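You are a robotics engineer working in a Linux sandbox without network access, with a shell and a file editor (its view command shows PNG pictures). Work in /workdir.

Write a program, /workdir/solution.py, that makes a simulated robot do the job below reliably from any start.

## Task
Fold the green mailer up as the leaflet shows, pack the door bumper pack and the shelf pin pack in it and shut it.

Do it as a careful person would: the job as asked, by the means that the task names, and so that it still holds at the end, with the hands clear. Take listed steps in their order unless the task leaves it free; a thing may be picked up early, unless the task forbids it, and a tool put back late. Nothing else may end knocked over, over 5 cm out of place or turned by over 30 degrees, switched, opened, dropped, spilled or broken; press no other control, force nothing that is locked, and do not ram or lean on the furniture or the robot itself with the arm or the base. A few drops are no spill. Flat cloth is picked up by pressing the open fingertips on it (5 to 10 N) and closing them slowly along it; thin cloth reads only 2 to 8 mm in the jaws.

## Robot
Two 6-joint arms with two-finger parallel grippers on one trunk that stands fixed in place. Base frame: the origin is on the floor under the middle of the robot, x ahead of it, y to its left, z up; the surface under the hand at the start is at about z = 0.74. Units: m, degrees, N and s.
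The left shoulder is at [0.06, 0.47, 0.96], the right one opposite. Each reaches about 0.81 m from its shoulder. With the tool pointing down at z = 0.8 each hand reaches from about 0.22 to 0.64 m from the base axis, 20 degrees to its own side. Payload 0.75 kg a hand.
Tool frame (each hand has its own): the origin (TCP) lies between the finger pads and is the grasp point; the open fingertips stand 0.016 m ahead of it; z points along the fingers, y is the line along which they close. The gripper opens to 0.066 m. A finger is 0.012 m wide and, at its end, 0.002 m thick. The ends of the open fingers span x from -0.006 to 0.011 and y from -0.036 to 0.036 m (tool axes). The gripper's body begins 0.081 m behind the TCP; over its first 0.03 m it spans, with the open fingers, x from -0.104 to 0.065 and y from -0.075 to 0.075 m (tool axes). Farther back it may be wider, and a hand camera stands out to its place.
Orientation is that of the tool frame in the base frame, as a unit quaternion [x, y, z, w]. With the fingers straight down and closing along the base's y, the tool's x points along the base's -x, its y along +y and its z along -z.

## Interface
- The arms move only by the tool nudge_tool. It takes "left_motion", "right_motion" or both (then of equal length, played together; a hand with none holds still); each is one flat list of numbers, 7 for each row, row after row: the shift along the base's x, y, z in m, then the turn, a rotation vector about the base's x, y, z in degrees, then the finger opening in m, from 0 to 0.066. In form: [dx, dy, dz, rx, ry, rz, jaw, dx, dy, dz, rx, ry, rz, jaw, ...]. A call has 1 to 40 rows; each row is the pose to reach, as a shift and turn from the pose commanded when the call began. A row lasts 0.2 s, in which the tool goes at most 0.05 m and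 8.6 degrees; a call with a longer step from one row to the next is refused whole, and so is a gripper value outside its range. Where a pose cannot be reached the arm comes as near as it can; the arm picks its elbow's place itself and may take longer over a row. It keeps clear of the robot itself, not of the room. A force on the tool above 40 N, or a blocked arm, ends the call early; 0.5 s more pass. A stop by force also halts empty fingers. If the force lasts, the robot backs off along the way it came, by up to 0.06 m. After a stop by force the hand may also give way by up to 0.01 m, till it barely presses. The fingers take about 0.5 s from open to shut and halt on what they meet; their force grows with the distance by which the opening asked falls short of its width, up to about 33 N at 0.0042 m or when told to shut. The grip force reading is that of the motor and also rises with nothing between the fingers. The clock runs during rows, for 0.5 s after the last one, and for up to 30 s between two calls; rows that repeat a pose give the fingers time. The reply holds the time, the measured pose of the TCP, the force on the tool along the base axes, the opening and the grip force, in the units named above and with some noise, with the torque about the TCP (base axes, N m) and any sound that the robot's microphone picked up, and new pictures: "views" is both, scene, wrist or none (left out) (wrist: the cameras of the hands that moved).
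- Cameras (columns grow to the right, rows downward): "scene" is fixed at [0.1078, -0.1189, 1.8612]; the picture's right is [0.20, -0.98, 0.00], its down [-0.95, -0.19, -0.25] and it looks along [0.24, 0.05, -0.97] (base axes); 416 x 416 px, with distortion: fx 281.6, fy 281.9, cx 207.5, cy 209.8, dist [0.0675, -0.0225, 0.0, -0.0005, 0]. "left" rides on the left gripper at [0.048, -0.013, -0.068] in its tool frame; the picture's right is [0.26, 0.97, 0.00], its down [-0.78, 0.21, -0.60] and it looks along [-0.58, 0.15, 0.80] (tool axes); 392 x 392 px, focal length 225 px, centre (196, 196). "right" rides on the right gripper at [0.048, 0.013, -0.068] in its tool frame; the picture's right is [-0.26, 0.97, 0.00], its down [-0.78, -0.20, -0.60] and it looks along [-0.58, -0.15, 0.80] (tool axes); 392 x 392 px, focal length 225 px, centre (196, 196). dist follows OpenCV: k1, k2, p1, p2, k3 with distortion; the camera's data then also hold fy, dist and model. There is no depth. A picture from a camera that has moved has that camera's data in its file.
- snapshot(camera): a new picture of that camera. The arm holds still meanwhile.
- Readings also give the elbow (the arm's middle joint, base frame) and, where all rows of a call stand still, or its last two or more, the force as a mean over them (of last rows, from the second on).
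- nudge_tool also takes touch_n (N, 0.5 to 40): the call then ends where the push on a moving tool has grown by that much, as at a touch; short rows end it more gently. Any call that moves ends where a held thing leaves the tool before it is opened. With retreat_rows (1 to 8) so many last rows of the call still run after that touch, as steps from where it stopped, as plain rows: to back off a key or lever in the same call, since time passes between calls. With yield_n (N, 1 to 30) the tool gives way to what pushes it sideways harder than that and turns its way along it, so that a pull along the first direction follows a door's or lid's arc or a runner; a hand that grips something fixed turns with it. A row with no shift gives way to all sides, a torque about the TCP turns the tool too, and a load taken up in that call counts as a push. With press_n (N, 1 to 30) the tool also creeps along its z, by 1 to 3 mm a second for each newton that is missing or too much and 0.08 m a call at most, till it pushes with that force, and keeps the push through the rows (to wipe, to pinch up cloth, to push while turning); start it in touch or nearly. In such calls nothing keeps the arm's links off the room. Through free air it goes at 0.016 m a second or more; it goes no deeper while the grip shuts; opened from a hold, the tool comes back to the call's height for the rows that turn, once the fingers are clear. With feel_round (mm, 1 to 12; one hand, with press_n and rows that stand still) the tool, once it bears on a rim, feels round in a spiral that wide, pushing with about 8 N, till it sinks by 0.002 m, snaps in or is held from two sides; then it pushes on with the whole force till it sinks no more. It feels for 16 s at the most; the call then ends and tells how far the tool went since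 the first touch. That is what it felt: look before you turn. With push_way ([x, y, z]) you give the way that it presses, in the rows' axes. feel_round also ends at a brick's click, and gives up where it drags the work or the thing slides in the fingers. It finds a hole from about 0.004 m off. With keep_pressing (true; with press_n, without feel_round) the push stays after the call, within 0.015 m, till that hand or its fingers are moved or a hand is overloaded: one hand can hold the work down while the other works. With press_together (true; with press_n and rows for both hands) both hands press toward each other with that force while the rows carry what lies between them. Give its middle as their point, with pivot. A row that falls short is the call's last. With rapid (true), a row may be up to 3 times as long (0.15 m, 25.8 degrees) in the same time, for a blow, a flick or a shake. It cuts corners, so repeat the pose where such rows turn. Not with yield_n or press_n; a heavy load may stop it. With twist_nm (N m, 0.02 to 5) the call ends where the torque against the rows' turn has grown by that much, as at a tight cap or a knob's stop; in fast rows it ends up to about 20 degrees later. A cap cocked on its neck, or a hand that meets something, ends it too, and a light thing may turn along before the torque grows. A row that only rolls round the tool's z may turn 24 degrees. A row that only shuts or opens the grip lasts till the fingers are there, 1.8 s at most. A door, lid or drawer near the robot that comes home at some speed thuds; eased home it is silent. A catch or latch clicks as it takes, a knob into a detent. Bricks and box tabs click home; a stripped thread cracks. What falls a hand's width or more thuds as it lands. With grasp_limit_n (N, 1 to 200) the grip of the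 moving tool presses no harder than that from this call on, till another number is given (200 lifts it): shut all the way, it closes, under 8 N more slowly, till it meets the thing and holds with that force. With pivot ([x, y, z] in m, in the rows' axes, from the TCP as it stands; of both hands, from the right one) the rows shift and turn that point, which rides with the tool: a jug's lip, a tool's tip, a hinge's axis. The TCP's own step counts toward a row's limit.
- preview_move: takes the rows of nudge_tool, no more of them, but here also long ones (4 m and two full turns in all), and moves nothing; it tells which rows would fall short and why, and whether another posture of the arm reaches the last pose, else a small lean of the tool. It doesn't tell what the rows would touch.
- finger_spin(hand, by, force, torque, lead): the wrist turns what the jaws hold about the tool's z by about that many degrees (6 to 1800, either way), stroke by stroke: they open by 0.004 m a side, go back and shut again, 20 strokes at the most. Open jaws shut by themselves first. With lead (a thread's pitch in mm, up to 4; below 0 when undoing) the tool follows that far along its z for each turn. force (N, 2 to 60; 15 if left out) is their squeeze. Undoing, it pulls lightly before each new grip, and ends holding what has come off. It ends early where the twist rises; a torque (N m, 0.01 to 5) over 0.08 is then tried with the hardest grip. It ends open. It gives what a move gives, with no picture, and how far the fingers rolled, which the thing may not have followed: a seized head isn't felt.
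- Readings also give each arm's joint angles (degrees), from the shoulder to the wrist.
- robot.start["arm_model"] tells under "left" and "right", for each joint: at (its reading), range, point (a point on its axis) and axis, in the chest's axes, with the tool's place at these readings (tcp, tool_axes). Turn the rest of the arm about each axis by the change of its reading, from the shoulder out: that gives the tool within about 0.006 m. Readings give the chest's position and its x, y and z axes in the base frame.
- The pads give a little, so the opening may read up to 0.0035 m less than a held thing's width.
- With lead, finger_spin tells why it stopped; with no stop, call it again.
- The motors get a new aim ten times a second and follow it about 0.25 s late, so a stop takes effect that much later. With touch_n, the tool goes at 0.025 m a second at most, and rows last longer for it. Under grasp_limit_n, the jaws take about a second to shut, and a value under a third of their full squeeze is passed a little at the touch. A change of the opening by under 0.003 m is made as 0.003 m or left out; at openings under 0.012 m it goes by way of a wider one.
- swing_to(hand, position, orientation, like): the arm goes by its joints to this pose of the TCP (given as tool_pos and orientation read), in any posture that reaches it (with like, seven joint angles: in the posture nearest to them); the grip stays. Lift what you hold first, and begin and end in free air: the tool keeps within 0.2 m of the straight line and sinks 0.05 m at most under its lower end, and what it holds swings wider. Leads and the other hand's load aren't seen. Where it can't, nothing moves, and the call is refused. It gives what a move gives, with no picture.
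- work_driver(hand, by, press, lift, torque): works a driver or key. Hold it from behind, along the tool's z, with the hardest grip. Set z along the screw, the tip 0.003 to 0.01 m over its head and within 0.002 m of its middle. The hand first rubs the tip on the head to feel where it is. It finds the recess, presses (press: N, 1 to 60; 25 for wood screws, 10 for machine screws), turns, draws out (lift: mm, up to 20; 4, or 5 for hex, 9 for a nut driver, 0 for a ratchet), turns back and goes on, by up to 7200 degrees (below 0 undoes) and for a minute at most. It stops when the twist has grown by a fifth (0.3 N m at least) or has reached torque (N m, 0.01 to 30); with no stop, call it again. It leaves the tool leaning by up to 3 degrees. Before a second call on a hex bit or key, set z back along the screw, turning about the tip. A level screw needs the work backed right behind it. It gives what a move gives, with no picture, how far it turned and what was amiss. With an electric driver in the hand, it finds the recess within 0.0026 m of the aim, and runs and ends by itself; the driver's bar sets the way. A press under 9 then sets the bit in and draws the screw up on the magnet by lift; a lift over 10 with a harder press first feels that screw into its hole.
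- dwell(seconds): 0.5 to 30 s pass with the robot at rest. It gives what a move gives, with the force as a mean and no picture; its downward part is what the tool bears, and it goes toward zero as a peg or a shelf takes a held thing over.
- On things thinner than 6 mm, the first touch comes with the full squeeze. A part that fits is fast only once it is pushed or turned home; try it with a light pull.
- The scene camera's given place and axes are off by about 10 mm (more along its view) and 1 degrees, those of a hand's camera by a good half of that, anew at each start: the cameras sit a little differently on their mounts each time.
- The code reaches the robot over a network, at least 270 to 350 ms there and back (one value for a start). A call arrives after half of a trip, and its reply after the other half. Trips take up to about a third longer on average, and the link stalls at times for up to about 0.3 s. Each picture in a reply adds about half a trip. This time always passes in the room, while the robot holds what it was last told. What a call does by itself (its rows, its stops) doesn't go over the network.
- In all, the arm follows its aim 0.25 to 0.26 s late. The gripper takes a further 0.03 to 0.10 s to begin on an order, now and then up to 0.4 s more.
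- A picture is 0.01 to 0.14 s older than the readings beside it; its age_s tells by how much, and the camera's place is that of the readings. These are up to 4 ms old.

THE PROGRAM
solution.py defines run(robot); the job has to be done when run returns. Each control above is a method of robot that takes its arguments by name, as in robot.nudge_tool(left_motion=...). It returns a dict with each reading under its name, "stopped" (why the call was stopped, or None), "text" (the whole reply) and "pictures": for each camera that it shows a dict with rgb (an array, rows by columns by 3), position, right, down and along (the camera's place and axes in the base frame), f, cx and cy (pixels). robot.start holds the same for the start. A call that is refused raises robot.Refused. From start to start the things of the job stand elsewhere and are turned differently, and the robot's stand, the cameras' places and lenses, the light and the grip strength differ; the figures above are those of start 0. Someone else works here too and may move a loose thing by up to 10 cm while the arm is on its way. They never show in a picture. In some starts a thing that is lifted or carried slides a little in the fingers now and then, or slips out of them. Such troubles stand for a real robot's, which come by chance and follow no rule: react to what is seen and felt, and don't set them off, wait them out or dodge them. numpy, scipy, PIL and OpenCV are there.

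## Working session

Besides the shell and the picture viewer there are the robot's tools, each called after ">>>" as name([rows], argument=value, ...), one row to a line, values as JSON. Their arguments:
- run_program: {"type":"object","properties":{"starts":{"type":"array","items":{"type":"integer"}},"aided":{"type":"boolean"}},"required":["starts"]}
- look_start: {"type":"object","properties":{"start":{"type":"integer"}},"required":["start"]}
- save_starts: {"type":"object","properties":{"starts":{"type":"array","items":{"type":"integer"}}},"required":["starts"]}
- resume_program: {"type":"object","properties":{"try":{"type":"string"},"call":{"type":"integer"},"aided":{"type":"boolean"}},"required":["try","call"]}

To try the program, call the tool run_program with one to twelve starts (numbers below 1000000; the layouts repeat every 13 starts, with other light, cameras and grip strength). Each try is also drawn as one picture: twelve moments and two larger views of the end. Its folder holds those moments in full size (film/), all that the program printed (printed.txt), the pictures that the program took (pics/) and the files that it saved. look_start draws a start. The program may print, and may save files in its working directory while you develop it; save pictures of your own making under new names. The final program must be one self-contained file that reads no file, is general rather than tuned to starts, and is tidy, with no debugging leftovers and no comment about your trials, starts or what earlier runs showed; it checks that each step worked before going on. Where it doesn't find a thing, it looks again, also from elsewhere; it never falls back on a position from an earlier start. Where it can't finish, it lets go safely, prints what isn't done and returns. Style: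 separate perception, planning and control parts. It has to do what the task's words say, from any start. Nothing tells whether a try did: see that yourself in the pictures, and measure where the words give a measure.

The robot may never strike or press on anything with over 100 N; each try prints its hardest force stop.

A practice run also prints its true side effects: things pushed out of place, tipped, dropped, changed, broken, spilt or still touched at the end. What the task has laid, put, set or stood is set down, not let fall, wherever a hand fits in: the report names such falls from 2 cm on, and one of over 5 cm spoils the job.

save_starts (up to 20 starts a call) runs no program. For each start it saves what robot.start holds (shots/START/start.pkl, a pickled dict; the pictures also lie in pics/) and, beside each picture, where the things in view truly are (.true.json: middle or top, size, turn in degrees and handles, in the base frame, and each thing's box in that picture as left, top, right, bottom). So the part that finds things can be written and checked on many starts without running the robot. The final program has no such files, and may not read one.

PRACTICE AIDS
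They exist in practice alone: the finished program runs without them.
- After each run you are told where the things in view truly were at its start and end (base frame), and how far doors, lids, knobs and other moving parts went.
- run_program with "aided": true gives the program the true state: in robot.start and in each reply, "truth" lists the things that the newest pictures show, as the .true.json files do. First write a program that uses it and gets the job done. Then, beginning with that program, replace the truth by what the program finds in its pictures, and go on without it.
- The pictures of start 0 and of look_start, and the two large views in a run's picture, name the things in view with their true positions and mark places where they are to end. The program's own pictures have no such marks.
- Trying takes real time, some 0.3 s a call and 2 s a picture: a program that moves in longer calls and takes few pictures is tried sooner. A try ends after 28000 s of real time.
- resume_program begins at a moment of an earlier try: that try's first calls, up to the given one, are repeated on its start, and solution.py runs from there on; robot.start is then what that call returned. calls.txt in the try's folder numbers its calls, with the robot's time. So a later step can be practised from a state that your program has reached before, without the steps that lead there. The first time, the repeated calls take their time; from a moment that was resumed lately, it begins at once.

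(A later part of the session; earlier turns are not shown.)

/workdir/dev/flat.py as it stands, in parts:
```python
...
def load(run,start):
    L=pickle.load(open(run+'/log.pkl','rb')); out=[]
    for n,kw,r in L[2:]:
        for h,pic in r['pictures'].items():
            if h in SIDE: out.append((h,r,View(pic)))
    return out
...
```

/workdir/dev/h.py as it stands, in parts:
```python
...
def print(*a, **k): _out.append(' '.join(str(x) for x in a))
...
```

```bash
cd /workdir; cat > /tmp/k5.py <<'EOF'
import pickle,glob,sys,numpy as np
for d in sum((sorted(glob.glob('/workdir/runs/%s*'%a)) for a in sys.argv[1:]),[]):
    try: L=pickle.load(open(d+'/log.pkl','rb'))
    except Exception: continue
    last={}; low={}; s=''
    for n,kw,r,i in L:
        for k in last:
            for h in ('left','right'):
                if h+'_tool_pos' in r:
                    p=np.array(r[h+'_tool_pos']); 
                    if np.linalg.norm(p[:2]-last[k][0][:2])<(.06 if 'pack' in k else .27) and p[2]<(.775 if 'pack' in k else .9) and (r[h+'_opening']<.055 or 'pack' not in k): low[k]=1
        for t in r.get('truth') or []:
            k=t['name']
            if k in('green mailer','door bumper pack','shelf pin pack','mailer leaflet'):
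                c=np.array(t['centre'])
                if k in last and np.linalg.norm(c-last[k][0])>.012 and (not low.get(k) or 'leaflet' in k): s+=' [%s %d-%d %s]'%(k[:6],last[k][1],i,np.round(1e3*(c-last[k][0])))
                last[k]=(c,i); low[k]=0
    if s: print(d[14:],s)
EOF
python3 /tmp/k5.py 048 050 053 054 060 061
```

```text
048_start13  [shelf  37-38 [-23.  98.  11.]] [door b 47-48 [-34. -77.  14.]] [door b 48-49 [ -3.   0. -14.]]
048_start15  [door b 37-38 [-100. -142.   13.]] [door b 38-39 [ -2.  -1. -13.]]
048_start16  [shelf  37-38 [-153.  233.   13.]] [shelf  38-39 [ -2.   0. -13.]]
048_start18  [shelf  37-38 [-266.   50.    8.]] [door b 47-48 [-114. -179.   15.]] [door b 48-49 [ -3.  -1. -15.]]
048_start19  [shelf  37-38 [-248.  200.    8.]] [door b 47-48 [-60. -34.  11.]] [shelf  408-409 [ 2. -1. 23.]] [shelf  409-410 [  29. -238.   75.]] [shelf  410-411 [   6. -166.   -6.]] [door b 427-428 [ 0. -1. 21.]] [door b 428-429 [  8. 184.  75.]] [door b 429-430 [  2. 167.  -6.]]
050_start15  [door b 37-38 [-2. -2. 13.]] [door b 38-39 [-101. -141.    1.]] [green  282-283 [-17.  18.  -5.]] [green  352-353 [-10.  22. -24.]]
050_start20  [shelf  37-38 [ 2. -1. 16.]] [shelf  38-39 [77. 95.  0.]]
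050_start25  [shelf  38-39 [-183.   67.    3.]] [door b 52-53 [ 2.  1. 15.]] [door b 53-54 [-45. -84.   2.]] [green  286-287 [-15.  21. -11.]]
053_start21  [shelf  37-38 [ 1. -1. 16.]] [shelf  38-39 [-75. 164.   1.]] [green  376-377 [ 11. -26.   0.]] [green  414-415 [ 43.  18. -28.]]
053_start22  [shelf  37-38 [-1. -2. 16.]] [shelf  38-39 [ 48. 166.   0.]] [door b 53-54 [-213. -132.    3.]] [shelf  475-476 [ 3.  0. 19.]] [shelf  476-477 [  -8. -262.    7.]] [shelf  477-478 [  21. -163.   69.]] [door b 496-497 [-1.  0. 18.]] [door b 497-498 [ 17. 166.   5.]] [door b 498-499 [-10. 163.  69.]] [door b 520-521 [-18.  -4.   0.]] [shelf  520-521 [-25.  -5.   0.]] [door b 522-523 [-34.   0.   0.]] [shelf  522-523 [-26.   2.   0.]] [green  528-529 [-12.   4.  -4.]] [shelf  528-529 [-15.   5.  -3.]] [door b 539-540 [67.  2.  1.]] [shelf  539-540 [70.  2.  1.]] [door b 558-559 [-16.  -4.   0.]] [shelf  558-559 [-24.  -4.   0.]] [door b 561-562 [-25.  -3.   0.]] [shelf  561-562 [-16.   0.   0.]] [shelf  563-564 [-13.  -4.   1.]] [door b 578-579 [59.  6.  2.]] [shelf  578-579 [65.  6.  1.]] [door b 597-598 [-18.  -3.   0.]] [shelf  597-598 [-25.  -3.   0.]] [door b 600-601 [-23.  -2.   0.]] [shelf  600-601 [-13.   0.   0.]] [shelf  602-603 [-15.  -5.   0.]] [door b 617-618 [60.  9.  2.]] [shelf  617-618 [68. 10.  1.]] [door b 636-637 [-13.  -2.   0.]] [shelf  636-637 [-18.  -2.   0.]] [door b 639-640 [-23.  -3.   0.]] [shelf  639-640 [-14.  -2.   0.]] [shelf  641-642 [-15.  -5.   0.]]
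053_start28  [door b 37-38 [-2. -1. 14.]] [door b 38-39 [-100. -143.    3.]] [shelf  442-443 [-190. -306.   10.]] [shelf  443-444 [  18. -164.   68.]] [door b 462-463 [ 3. -1. 19.]] [door b 463-464 [ 21. 172.   4.]] [door b 464-465 [-10. 163.  70.]] [shelf  464-465 [-21.  70.   0.]] [door b 471-472 [ 12. -14. -34.]] [door b 472-473 [-10. -20. -21.]] [door b 488-489 [ -6. -53.   0.]] [shelf  488-489 [ 18. -74.   3.]]
053_start33  [shelf  37-38 [ 2. -1. 18.]] [shelf  38-39 [77. 95.  0.]]
054_start21  [shelf  37-38 [ 0.  2. 15.]] [shelf  38-39 [-75. 165.   1.]] [shelf  426-427 [ 5.  2. 19.]] [shelf  427-428 [ -27. -267.    6.]] [shelf  428-429 [  36. -162.   56.]] [door b 447-448 [ 1.  1. 19.]] [door b 448-449 [ -2. 197.   3.]] [door b 449-450 [  6. 166.  59.]] [shelf  538-539 [13. -4.  0.]] [door b 568-569 [12. -6.  0.]] [shelf  568-569 [14. -6.  0.]] [door b 570-571 [-5.  1. 12.]] [door b 573-574 [-13.   7.  -4.]] [shelf  573-574 [-13.   7.  -4.]] [door b 583-584 [12. -6.  0.]] [shelf  583-584 [13. -5.  0.]]
054_start22  [shelf  37-38 [ 0. -1. 16.]] [shelf  38-39 [ 46. 166.   0.]] [door b 53-54 [-212. -133.    2.]] [shelf  477-478 [ 2.  0. 17.]] [shelf  478-479 [ -22. -263.    7.]] [shelf  479-480 [  36. -162.   58.]] [door b 498-499 [ 1.  1. 18.]] [door b 499-500 [  0. 166.   6.]] [door b 500-501 [  3. 166.  57.]] [door b 502-503 [  1.   1. -12.]] [door b 555-556 [14. -5.  0.]] [shelf  555-556 [16. -3.  0.]] [door b 600-601 [15. -5.  0.]] [shelf  600-601 [19. -4.  0.]] [door b 630-631 [15. -5.  0.]] [shelf  630-631 [18. -6.  0.]] [door b 699-700 [14.  1.  0.]]
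054_start23  [shelf  37-38 [ 0. -1. 17.]] [shelf  38-39 [-77.  44.  -1.]] [door b 53-54 [-110. -124.    3.]] [shelf  456-457 [ 1.  0. 18.]] [shelf  457-458 [ -10. -263.    6.]] [shelf  458-459 [  35. -163.   58.]] [door b 477-478 [ 5.  1. 21.]] [door b 478-479 [-11. 165.   9.]] [door b 479-480 [  2. 163.  52.]]
054_start24  [shelf  38-39 [ -9. 147.   2.]] [door b 57-58 [-1. -2. 15.]] [door b 58-59 [-11. -65.   0.]] [shelf  450-451 [-4.  0. 16.]] [shelf  451-452 [ -14. -263.    4.]] [shelf  452-453 [  32. -161.   56.]] [door b 471-472 [ 0.  1. 18.]] [door b 472-473 [ -2. 165.   4.]] [door b 473-474 [  6. 167.  57.]] [shelf  499-500 [-12.   5.   0.]]
054_start27  [shelf  39-40 [-223.  209.    2.]] [door b 55-56 [ -12. -167.    2.]]
054_start33  [shelf  37-38 [-1. -1. 17.]] [shelf  38-39 [77. 93.  0.]] [door b 52-53 [ 3.  0. 17.]] [door b 53-54 [ 122. -119.   -1.]] [shelf  439-440 [-1.  1. 18.]] [shelf  440-441 [ -21. -263.    5.]] [shelf  441-442 [  34. -161.   55.]] [door b 460-461 [ 1. -2. 19.]] [door b 461-462 [ -4. 166.   5.]] [door b 462-463 [  2. 168.  57.]] [shelf  488-489 [-13.   3.   0.]]
060_start39  [shelf  57-58 [-21. 101.   0.]] [door b 72-73 [-34. -76.   2.]] [shelf  446-447 [ 1.  1. 17.]] [shelf  447-448 [ -20. -263.    6.]] [shelf  448-449 [  33. -163.   59.]] [door b 467-468 [ 0.  0. 17.]] [door b 468-469 [ -3. 164.   5.]] [door b 469-470 [  2. 167.  56.]] [door b 493-494 [-12.   2.  -4.]] [shelf  493-494 [-12.   2.  -4.]]
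060_start40  [shelf  39-40 [-219.  208.    1.]] [door b 55-56 [ -12. -169.    0.]] [shelf  429-430 [ 0.  2. 17.]] [shelf  430-431 [ -22. -264.    6.]] [shelf  431-432 [  32. -163.   59.]] [door b 450-451 [ 2. -1. 18.]] [door b 451-452 [ -6. 164.   5.]] [door b 452-453 [  5. 166.  57.]]
060_start41  [door b 37-38 [-1. -1. 16.]] [door b 38-39 [-101. -141.    1.]] [shelf  393-394 [-204. -309.    9.]] [shelf  395-396 [  33. -161.   57.]] [door b 414-415 [-3. -1. 17.]] [door b 415-416 [  3. 164.   4.]] [door b 416-417 [  6. 166.  56.]]
060_start42  [shelf  38-39 [-152.  235.    4.]] [shelf  429-430 [ 5.  1. 19.]] [shelf  430-431 [ -28. -260.    7.]] [shelf  431-432 [  36. -162.   56.]] [door b 450-451 [ 0.  0. 18.]] [door b 451-452 [-32. 182.   8.]] [door b 452-453 [  5. 166.  53.]] [door b 475-476 [-1.  0. 12.]] [door b 476-477 [-15.   2. -12.]] [shelf  476-477 [-20.   2. -11.]]
060_start43  [shelf  38-39 [-145.   99.    3.]] [door b 53-54 [ -90. -159.    4.]] [shelf  421-422 [ 0.  1. 16.]] [shelf  422-423 [ -16. -260.    6.]] [shelf  423-424 [  37. -161.   57.]] [door b 442-443 [ 3.  0. 20.]] [door b 443-444 [-13. 166.   2.]] [door b 444-445 [  1. 168.  58.]]
060_start44  [shelf  39-40 [-263.   49.    4.]] [door b 54-55 [-115. -185.    2.]] [shelf  488-489 [ 2.  0. 17.]] [shelf  489-490 [ -25. -262.    7.]] [shelf  490-491 [  32. -164.   57.]] [door b 509-510 [ 1. -1. 18.]] [door b 510-511 [ -6. 168.   5.]] [door b 511-512 [  2. 165.  57.]]
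060_start45  [shelf  39-40 [-236.  195.    4.]] [door b 54-55 [-1.  0. 15.]] [door b 55-56 [-59. -35.   1.]] [shelf  397-398 [ 3.  1. 18.]] [shelf  398-399 [ -19. -264.    7.]] [shelf  399-400 [  34. -162.   52.]] [door b 418-419 [ 2.  0. 17.]] [door b 419-420 [-10. 165.   5.]] [door b 420-421 [  4. 167.  58.]] [door b 444-445 [-12.   3.  -7.]] [shelf  444-445 [-15.   3.  -7.]]
060_start51  [shelf  38-39 [-179.   68.    4.]] [door b 52-53 [ 1. -1. 16.]] [door b 53-54 [-48. -86.   0.]]
061_start51  [shelf  38-39 [-181.   67.    4.]] [door b 52-53 [ 0. -2. 16.]] [door b 53-54 [-48. -86.   1.]]
061_start52  [shelf  38-39 [-22. 100.   1.]] [door b 52-53 [ 3.  0. 16.]] [door b 53-54 [-38. -77.   1.]] [shelf  477-478 [  7. -15.   0.]] [shelf  499-500 [ 0.  1. 18.]] [shelf  500-501 [ -33. -247.    5.]] [shelf  501-502 [  33. -160.   59.]] [door b 520-521 [ 1.  1. 16.]] [door b 521-522 [ -8. 164.   7.]] [door b 522-523 [  3. 167.  56.]]
061_start53  [shelf  39-40 [-226.  208.    2.]] [door b 55-56 [ -12. -169.    1.]]
061_start54  [door b 37-38 [ 0.  0. 14.]] [door b 38-39 [-100. -142.    2.]] [shelf  400-401 [-200. -306.   11.]] [shelf  402-403 [  33. -164.   57.]] [door b 421-422 [ 2.  0. 19.]] [door b 422-423 [ -6. 166.   4.]] [door b 423-424 [  4. 166.  57.]]
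061_start55  [shelf  38-39 [-152.  235.    4.]] [shelf  403-404 [ 6.  1. 19.]] [shelf  404-405 [ -21. -257.    5.]] [shelf  405-406 [  30. -165.   58.]] [door b 424-425 [ 0.  2. 17.]] [door b 425-426 [-27. 181.   9.]] [door b 426-427 [  3. 166.  52.]] [door b 451-452 [-15.  -1.  -7.]] [shelf  451-452 [-15.  -1.  -6.]]
061_start56  [shelf  37-38 [ 0.  1. 14.]] [shelf  38-39 [-149.   97.    1.]] [door b 53-54 [ -92. -158.   -2.]] [shelf  473-474 [ 4.  1. 18.]] [shelf  474-475 [ -18. -263.    5.]] [shelf  475-476 [  34. -160.   56.]] [door b 494-495 [ 0.  1. 17.]] [door b 495-496 [ -7. 166.   5.]] [door b 496-497 [  3. 167.  57.]] [door b 520-521 [-14.   0.  -5.]] [shelf  520-521 [-15.   0.  -5.]]
061_start57  [shelf  39-40 [-263.   53.    4.]] [door b 53-54 [ 2.  0. 16.]] [door b 54-55 [-120. -182.    3.]] [shelf  430-431 [ 1.  0. 18.]] [shelf  431-432 [ -18. -266.    5.]] [shelf  432-433 [ -2. -49. -23.]] [shelf  461-462 [ 4. 51.  9.]] [shelf  462-463 [  34. -162.   56.]] [door b 481-482 [-1.  0. 18.]] [door b 482-483 [-16. 156.   5.]] [door b 483-484 [ 13. 166.  55.]]
061_start58  [shelf  39-40 [-232.  197.    5.]] [door b 54-55 [ 0.  0. 15.]] [door b 55-56 [-55. -36.   2.]] [shelf  412-413 [-1.  0. 17.]] [shelf  413-414 [ -17. -258.    7.]] [shelf  414-415 [  33. -164.   56.]] [door b 433-434 [ 0. -1. 18.]] [door b 434-435 [ -9. 167.   5.]] [door b 435-436 [  4. 165.  57.]] [shelf  460-461 [-12.  -1.  -4.]]
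061_start59  [shelf  37-38 [ 0.  0. 17.]] [shelf  38-39 [74. 93.  0.]] [door b 52-53 [ 4.  1. 17.]] [door b 53-54 [ 124. -119.    0.]] [shelf  410-411 [ 38. -39.   0.]] [shelf  437-438 [ 2.  0. 17.]] [shelf  438-439 [ -60. -222.    8.]] [shelf  439-440 [  29. -161.   53.]] [door b 458-459 [ 2. -1. 19.]] [door b 459-460 [ -8. 169.   5.]] [door b 460-461 [  5. 165.  57.]]
061_start60  [shelf  37-38 [ 2.  3. 15.]] [shelf  38-39 [-75. 163.   1.]] [shelf  398-399 [ 1.  0. 18.]] [shelf  399-400 [ -22. -261.    5.]] [shelf  400-401 [  35. -163.   58.]] [door b 419-420 [ 2. -1. 18.]] [door b 420-421 [ -2. 200.   4.]] [door b 421-422 [  6. 166.  59.]]
061_start61  [shelf  38-39 [ 48. 165.   0.]] [door b 53-54 [-204. -132.    4.]] [shelf  419-420 [ 3.  1. 18.]] [shelf  420-421 [ -20. -261.    7.]] [shelf  421-422 [  31. -164.   58.]] [door b 440-441 [ 2.  0. 20.]] [door b 441-442 [-11. 165.  10.]] [door b 442-443 [  6. 163.  49.]]
061_start62  [shelf  38-39 [-72.  42.   2.]] [door b 53-54 [-109. -128.    2.]] [shelf  462-463 [ 1.  1. 18.]] [shelf  463-464 [ -18. -263.    6.]] [shelf  464-465 [  32. -163.   57.]] [door b 483-484 [ 3.  1. 19.]] [door b 484-485 [ -9. 163.   6.]] [door b 485-486 [  6. 167.  56.]]
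```

```bash
cd /workdir; ls; wc -l src/*.py
```

```text
dev
pics
runs
shots
solution.py
src
start0
v
   71 src/a_head.py
  102 src/b_arm.py
  161 src/c_mailer.py
  312 src/d_see.py
  360 src/e_plan.py
  234 src/f_ctl.py
  538 src/g_job.py
   12 src/h_run.py
 1790 total
```

```bash
cd /workdir; cat src/a_head.py src/b_arm.py src/c_mailer.py
```

```text
"""Folds the green mailer, packs the two packs in it and shuts it.

Lengths are in mm, angles of card and tool in degrees, joint angles in radians.
The parts: geometry, perception, planning, control, and the job itself.
"""
import re
from contextlib import suppress
from itertools import product

import cv2
import numpy as np
from scipy.ndimage import map_coordinates
from scipy.optimize import least_squares
from scipy.spatial.transform import Rotation

HANDS = ('left', 'right')
SIDE = {'left': -1.0, 'right': 1.0}
OTHER = {'left': 'right', 'right': 'left'}
TABLE = 740.0
X, Y, Z = np.eye(3)


class Trouble(Exception):
    """A step did not go as planned."""


# ======================================================================= geometry

def sind(angle):
    return np.sin(np.radians(angle))


def cosd(angle):
    return np.cos(np.radians(angle))


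def wrap(angle, period=360.0):
    return (angle + period / 2) % period - period / 2


def unit(vector):
    vector = np.asarray(vector, float)
    return vector / np.linalg.norm(vector, axis=-1, keepdims=True)


def turn(vector):
    """Rotation matrix of a rotation vector in radians."""
    angle = float(np.sqrt(np.dot(vector, vector)))
    if angle < 1e-12:
        return np.eye(3)
    x, y, z = np.asarray(vector) / angle
    cross = np.array([[0, -z, y], [z, 0, -x], [-y, x, 0]])
    return np.eye(3) + np.sin(angle) * cross + (1 - np.cos(angle)) * cross @ cross


def about(axis, angle):
    return turn(np.radians(angle) * np.asarray(axis, float))


def turn_between(start, end):
    """Rotation vector (radians, base axes) that takes one orientation to the other."""
    return Rotation.from_matrix(end @ start.T).as_rotvec()


def tool_axes(along, camera_side):
    """Tool orientation with the fingers along one direction and the camera toward another."""
    z = unit(along)
    x = unit(camera_side - z * np.dot(camera_side, z))
    return np.c_[x, np.cross(z, x), z]


SHOULDER = {'left': np.array([60.0, 470.0, 960.0]), 'right': np.array([60.0, -470.0, 960.0])}
UPPER_ARM, FOREARM, WRIST_TO_TCP, TCP_TO_TIP = np.array([60.0, 0.0, 300.0]), 300.0, 199.4, 16.0
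JOINT_LOW = np.radians([-170, -100, 6, -165, 8, -170])
JOINT_HIGH = np.radians([170, 67, 172, 165, 120, 170])
OPEN = 66.0
GRIPPER = np.array([corner for box in (((-30, 12), (-76, 76), (-81, -105)), ((30, 62), (-26, 26), (-70, -95)),
                                       ((-104, -30), (-21, 21), (-95, -140)))
                    for corner in product(*(np.linspace(*span, 5) for span in box))])
SHELF_FRONT, SHELF_TOP = 160.0, 830.0


def arm_links(hand, q):
    """Joint axes, elbow, wrist and tool orientation at these joint angles."""
    side = SIDE[hand]
    axes = turn(side * q[0] * Z) @ turn(q[1] * Y)
    pitch = axes[:, 1]
    elbow = SHOULDER[hand] + axes @ UPPER_ARM
    axes = axes @ turn(q[2] * Y)
    forearm = axes[:, 2]
    axes = axes @ turn(side * q[3] * Z) @ turn(q[4] * Y)
    joints = np.array([side * Z, pitch, pitch, side * forearm, axes[:, 1], side * axes[:, 2]])
    return joints, elbow, elbow + FOREARM * forearm, axes @ turn(side * q[5] * Z)


def forward(hand, q):
    """Place of the TCP and orientation of the tool."""
    _, _, wrist, axes = arm_links(hand, q)
    return wrist + WRIST_TO_TCP * axes[:, 2], axes


def inverse(hand, tcp, axes, near=None):
    """Joint angles for a TCP pose (wrist bent forward, or nearest to `near`); None if too far."""
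    side = SIDE[hand]
    wrist = tcp - WRIST_TO_TCP * axes[:, 2] - SHOULDER[hand]
    upper, crank = np.linalg.norm(UPPER_ARM), np.arctan2(UPPER_ARM[0], UPPER_ARM[2])
    cosine = (wrist @ wrist - upper ** 2 - FOREARM ** 2) / (2 * upper * FOREARM)
    if abs(cosine) >= 1:
        return None
    waist, bend = np.arctan2(wrist[1], wrist[0]), np.arccos(cosine)
    lift = (np.arctan2(np.hypot(*wrist[:2]), wrist[2]) - crank
            - np.arctan2(FOREARM * np.sin(bend), upper + FOREARM * cosine))
    rest = (turn(waist * Z) @ turn((lift + bend + crank) * Y)).T @ axes
    choices = [np.array([side * waist, lift, bend + crank,
                         side * np.arctan2(way * rest[1, 2], way * rest[0, 2]),
                         way * np.arccos(np.clip(rest[2, 2], -1, 1)),
                         side * np.arctan2(way * rest[2, 1], -way * rest[2, 0])]) for way in (1, -1)]
    return choices[0] if near is None else min(choices, key=lambda q: np.abs(q - near).sum())


def shelf_gap(hand, q):
    """How far the gripper's body stays from the robot's own shelf, which overhangs the table."""
    tcp, axes = forward(hand, q)
    x, _, z = (tcp + GRIPPER @ axes.T).T
    return np.hypot(np.maximum(x - SHELF_FRONT, 0), np.maximum(z - SHELF_TOP, 0)).min()


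def jacobian(hand, q, point):
    """Motion of a point on the tool (3 rows) and turn of the tool (3 rows) by each joint."""
    joints, elbow, wrist, _ = arm_links(hand, q)
    pivots = np.array([SHOULDER[hand], SHOULDER[hand], elbow, wrist, wrist, wrist])
    return np.c_[np.cross(joints, point - pivots), joints].T


def weight_sag(hand, q):
    """How far the arm's own weight turns each soft joint."""
    joints, elbow, wrist, axes = arm_links(hand, q)
    upper, fore, along, across = (-np.cross(joints, lever)[:, 2] for lever in (
        (elbow - SHOULDER[hand]) / 1000, (wrist - elbow) / 1000, axes[:, 2], axes[:, 0]))
    return np.radians([0, 3.9 * upper[1] + fore[1] + 0.42 * along[1], 1.7 * fore[2] + 0.03 * along[2],
                       0.48 * along[3], 0.53 * along[4], -0.28 * across[5]])


def read_joints(reply, hand):
    """Joint angles of a reply, refined by the finer reading of the tool's place."""
    q = np.radians(np.delete(reply[hand + '_joint angles'], 2))
    tcp = 1000 * np.array(reply[hand + '_tool_pos'])
    slope = jacobian(hand, q, tcp)[:3]
    return q + slope.T @ np.linalg.solve(slope @ slope.T + 2e3 * np.eye(3), tcp - forward(hand, q)[0])


class Calibration:
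    """How one arm and its camera truly stand, against what the readings say."""

    def __init__(self, hand, values=None):
        self.hand = hand
        self.values = np.zeros(15) if values is None else values
        self.joints, self.base = np.radians(self.values[:6]), self.values[6:9]
        self.mount, self.tilt = self.values[9:12], np.radians(self.values[12:])

    def tip(self, q):
        """True place of the point between the fingertips, and true tool orientation."""
        tcp, axes = forward(self.hand, q + self.joints)
        return tcp + self.base + TCP_TO_TIP * axes[:, 2], axes

    def joints_for(self, tip, axes):
        """Joint readings at which the fingertips truly stand so; None if out of reach."""
        q = inverse(self.hand, tip - TCP_TO_TIP * axes[:, 2] - self.base, axes)
        if q is None or (q - self.joints < JOINT_LOW).any() or (q - self.joints > JOINT_HIGH).any():
            return None
        return q - self.joints


CARD = 3.0


class Panel:
    """A panel of the blank: it hangs on `parent` at `crease` mm from the blank's middle, toward `out`.

    Its outline is given as (distance from the crease, place along the crease).
    """

    def __init__(self, parent, out, crease, outline):
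        self.parent, self.out, self.crease = parent, out, crease
        self.along = Y if out[0] else X
        self.outline = np.array(outline, float)
        self.width = np.ptp(self.outline[self.outline[:, 0] == self.outline[:, 0].min(), 1])
        self.flat = (crease + self.outline[:, :1]) * out + self.outline[:, 1:] * self.along

    def cut_sides(self, panels):
        """The sides of the outline that are cut edges rather than creases, as pairs of corner numbers."""
        creases = [p for p in panels.values() if p.parent and self in (p, panels[p.parent])]
        sides = [(i - 1, i) for i in range(len(self.flat))]
        return np.array([side for side in sides if not any(
            np.abs(self.flat[list(side)] @ p.out - p.crease).max() < 1 for p in creases)], int).reshape(-1, 2)


def mirrored(half):
    return half + [(out, -along) for out, along in half[::-1]]


def blank():
    panels = {
        'base': Panel(None, Y, 0.0, mirrored([(-64, 103.2), (64, 103.2)])),
        'front': Panel('base', -Y, 64.0, mirrored([(0, 100), (62.6, 100), (62.6, 10), (55.5, 7), (52.6, 0.1)])),
        'back': Panel('base', Y, 64.0, mirrored([(0, 100), (62.8, 100)])),
        'lid': Panel('back', Y, 126.8, mirrored([(0, 92), (125.1, 92)])),
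        'tuck': Panel('lid', Y, 251.9, mirrored([(0, 87), (37, 87), (45, 84.7), (53, 77.5), (55.8, 68)]))}
    ear = [(0, 67.9), (57.6, 67.9), (60.4, 71), (60.4, 109), (35.1, 122.6), (0, 124.9)]
    wing = [(0, 130), (11, 132), (18, 136), (28, 144.5), (38, 156.5), (54.3, 181), (54.3, 225.5), (0, 244.6)]
    for hand in HANDS:
        out = SIDE[hand] * X
        panels.update({
            hand + ' front ear': Panel('front', out, 99.9, [(a, -b) for a, b in ear]),
            hand + ' back ear': Panel('back', out, 99.9, ear),
            hand + ' outer': Panel('base', out, 103.2, mirrored([(0, 65.3), (63.2, 65.3)])),
            hand + ' top': Panel(hand + ' outer', out, 166.4, mirrored([(0, 61.2), (6.7, 61.2)])),
            hand + ' inner': Panel(hand + ' top', out, 173.1, mirrored([(0, 61.2), (60.9, 58)])),
            hand + ' wing': Panel('lid', out, 92.0, wing)})
    return panels


PANELS = blank()
CREASES = tuple(PANELS)[1:]
CUT_SIDES = {name: panel.cut_sides(PANELS) for name, panel in PANELS.items()}
SLOTS = [(np.array([(95, 21, 0), (99.3, 21, 0), (99.3, 47.5, 0), (95, 47.5, 0)]) * (SIDE[hand], end, 0), hand)
         for hand in HANDS for end in (-1, 1)]


def side_angles(hand, outer, over):
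    """The creases of a side whose outer wall is up so far and whose inner wall is turned `over` from it."""
    return {hand + ' outer': outer, hand + ' top': over / 2, hand + ' inner': over / 2}


class Frame:
    """Where a panel is: its crease, the ways out from and along the crease, its inner face's normal."""

    def __init__(self, origin, out, along, normal):
        self.origin, self.out, self.along, self.normal = origin, out, along, normal

    def way(self, out=0.0, along=0.0, normal=0.0):
        return out * self.out + along * self.along + normal * self.normal

    def at(self, out=0.0, along=0.0, normal=0.0):
        return self.origin + self.way(out, along, normal)

    def bent(self, angle):
        """The same frame, folded about its crease by so much more."""
        return Frame(self.origin, self.way(cosd(angle), 0, sind(angle)), self.along,
                     self.way(-sind(angle), 0, cosd(angle)))


class Mailer:
    """The mailer's place on the table and the angle of each crease (0 is flat)."""

    def __init__(self, x, y, yaw, angles=None):
        self.x, self.y, self.yaw = self.place = np.array([x, y, yaw], float)
        self.angles = dict.fromkeys(CREASES, 0.0)
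        self.angles.update(angles or {})
        self.right, self.back, _ = about(Z, yaw).T
        self.poses = {'base': (np.c_[self.right, self.back, Z], self.at(up=CARD / 2))}

    def __getitem__(self, crease):
        return self.angles[crease]

    def over(self, hand):
        """How far the inner side wall is turned from the outer one."""
        return self[hand + ' top'] + self[hand + ' inner']

    def locked(self, hand):
        return self.over(hand) > 165 and self[hand + ' outer'] > 80

    def covered(self, name):
        return name.endswith('ear') and self.locked(name.split()[0])

    def fixed(self, name):
        """Whether locked side walls hold this crease."""
        if name in ('front', 'back'):
            return all(map(self.locked, HANDS))
        return name.split()[-1] in ('ear', 'outer', 'top', 'inner') and self.locked(name.split()[0])

    def folded(self, angles):
        return Mailer(self.x, self.y, self.yaw, {**self.angles, **angles})

    def placed(self, x, y, yaw):
        return Mailer(x, y, yaw, self.angles)

    def away(self, point):
        return np.hypot(self.x - point[0], self.y - point[1])

    def off(self, place):
        """How far the mailer is from lying at that place; a degree of turn counts as 3 mm."""
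        return max(self.away(place), 3 * abs(wrap(self.yaw - place[2])))

    def way(self, right=0.0, back=0.0, up=0.0):
        return right * self.right + back * self.back + up * Z

    def at(self, right=0.0, back=0.0, up=0.0):
        """A point given from the middle of the base and the table's top."""
        return np.array([self.x, self.y, TABLE]) + self.way(right, back, up)

    def pose(self, name):
        """Rotation and shift that take a panel from the flat blank's axes to its place."""
        if name not in self.poses:
            panel = PANELS[name]
            axes, shift = self.pose(panel.parent)
            bent = axes @ about([panel.out[1], -panel.out[0], 0], self.angles[name])
            self.poses[name] = bent, shift + (axes - bent) @ panel.out * panel.crease
        return self.poses[name]

    def frame(self, name, angle=None):
        """A panel's frame, as it stands or with its own crease at the given angle."""
        panel, (axes, shift) = PANELS[name], self.pose(name)
        frame = Frame(shift + axes @ panel.out * panel.crease, axes @ panel.out, axes @ panel.along, axes[:, 2])
        return frame if angle is None else frame.bent(angle - self.angles[name])

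    def corners(self, name):
        axes, shift = self.pose(name)
        return PANELS[name].flat @ axes.T + shift


class Pack:
    """One of the two packs, lying flat."""

    SIZES = {'door bumper pack': np.array([90.0, 50.0, 18.0]), 'shelf pin pack': np.array([75.0, 45.0, 18.0])}

    def __init__(self, name, x, y, yaw, floor=TABLE):
        self.name, self.size, self.foot, self.yaw = name, self.SIZES[name], np.array([x, y, floor]), yaw

    def corners(self):
        unit_box = np.array([(x, y, z) for x in (-0.5, 0.5) for y in (-0.5, 0.5) for z in (0, 1)])
        return (unit_box * self.size) @ about(Z, self.yaw).T + self.foot
```

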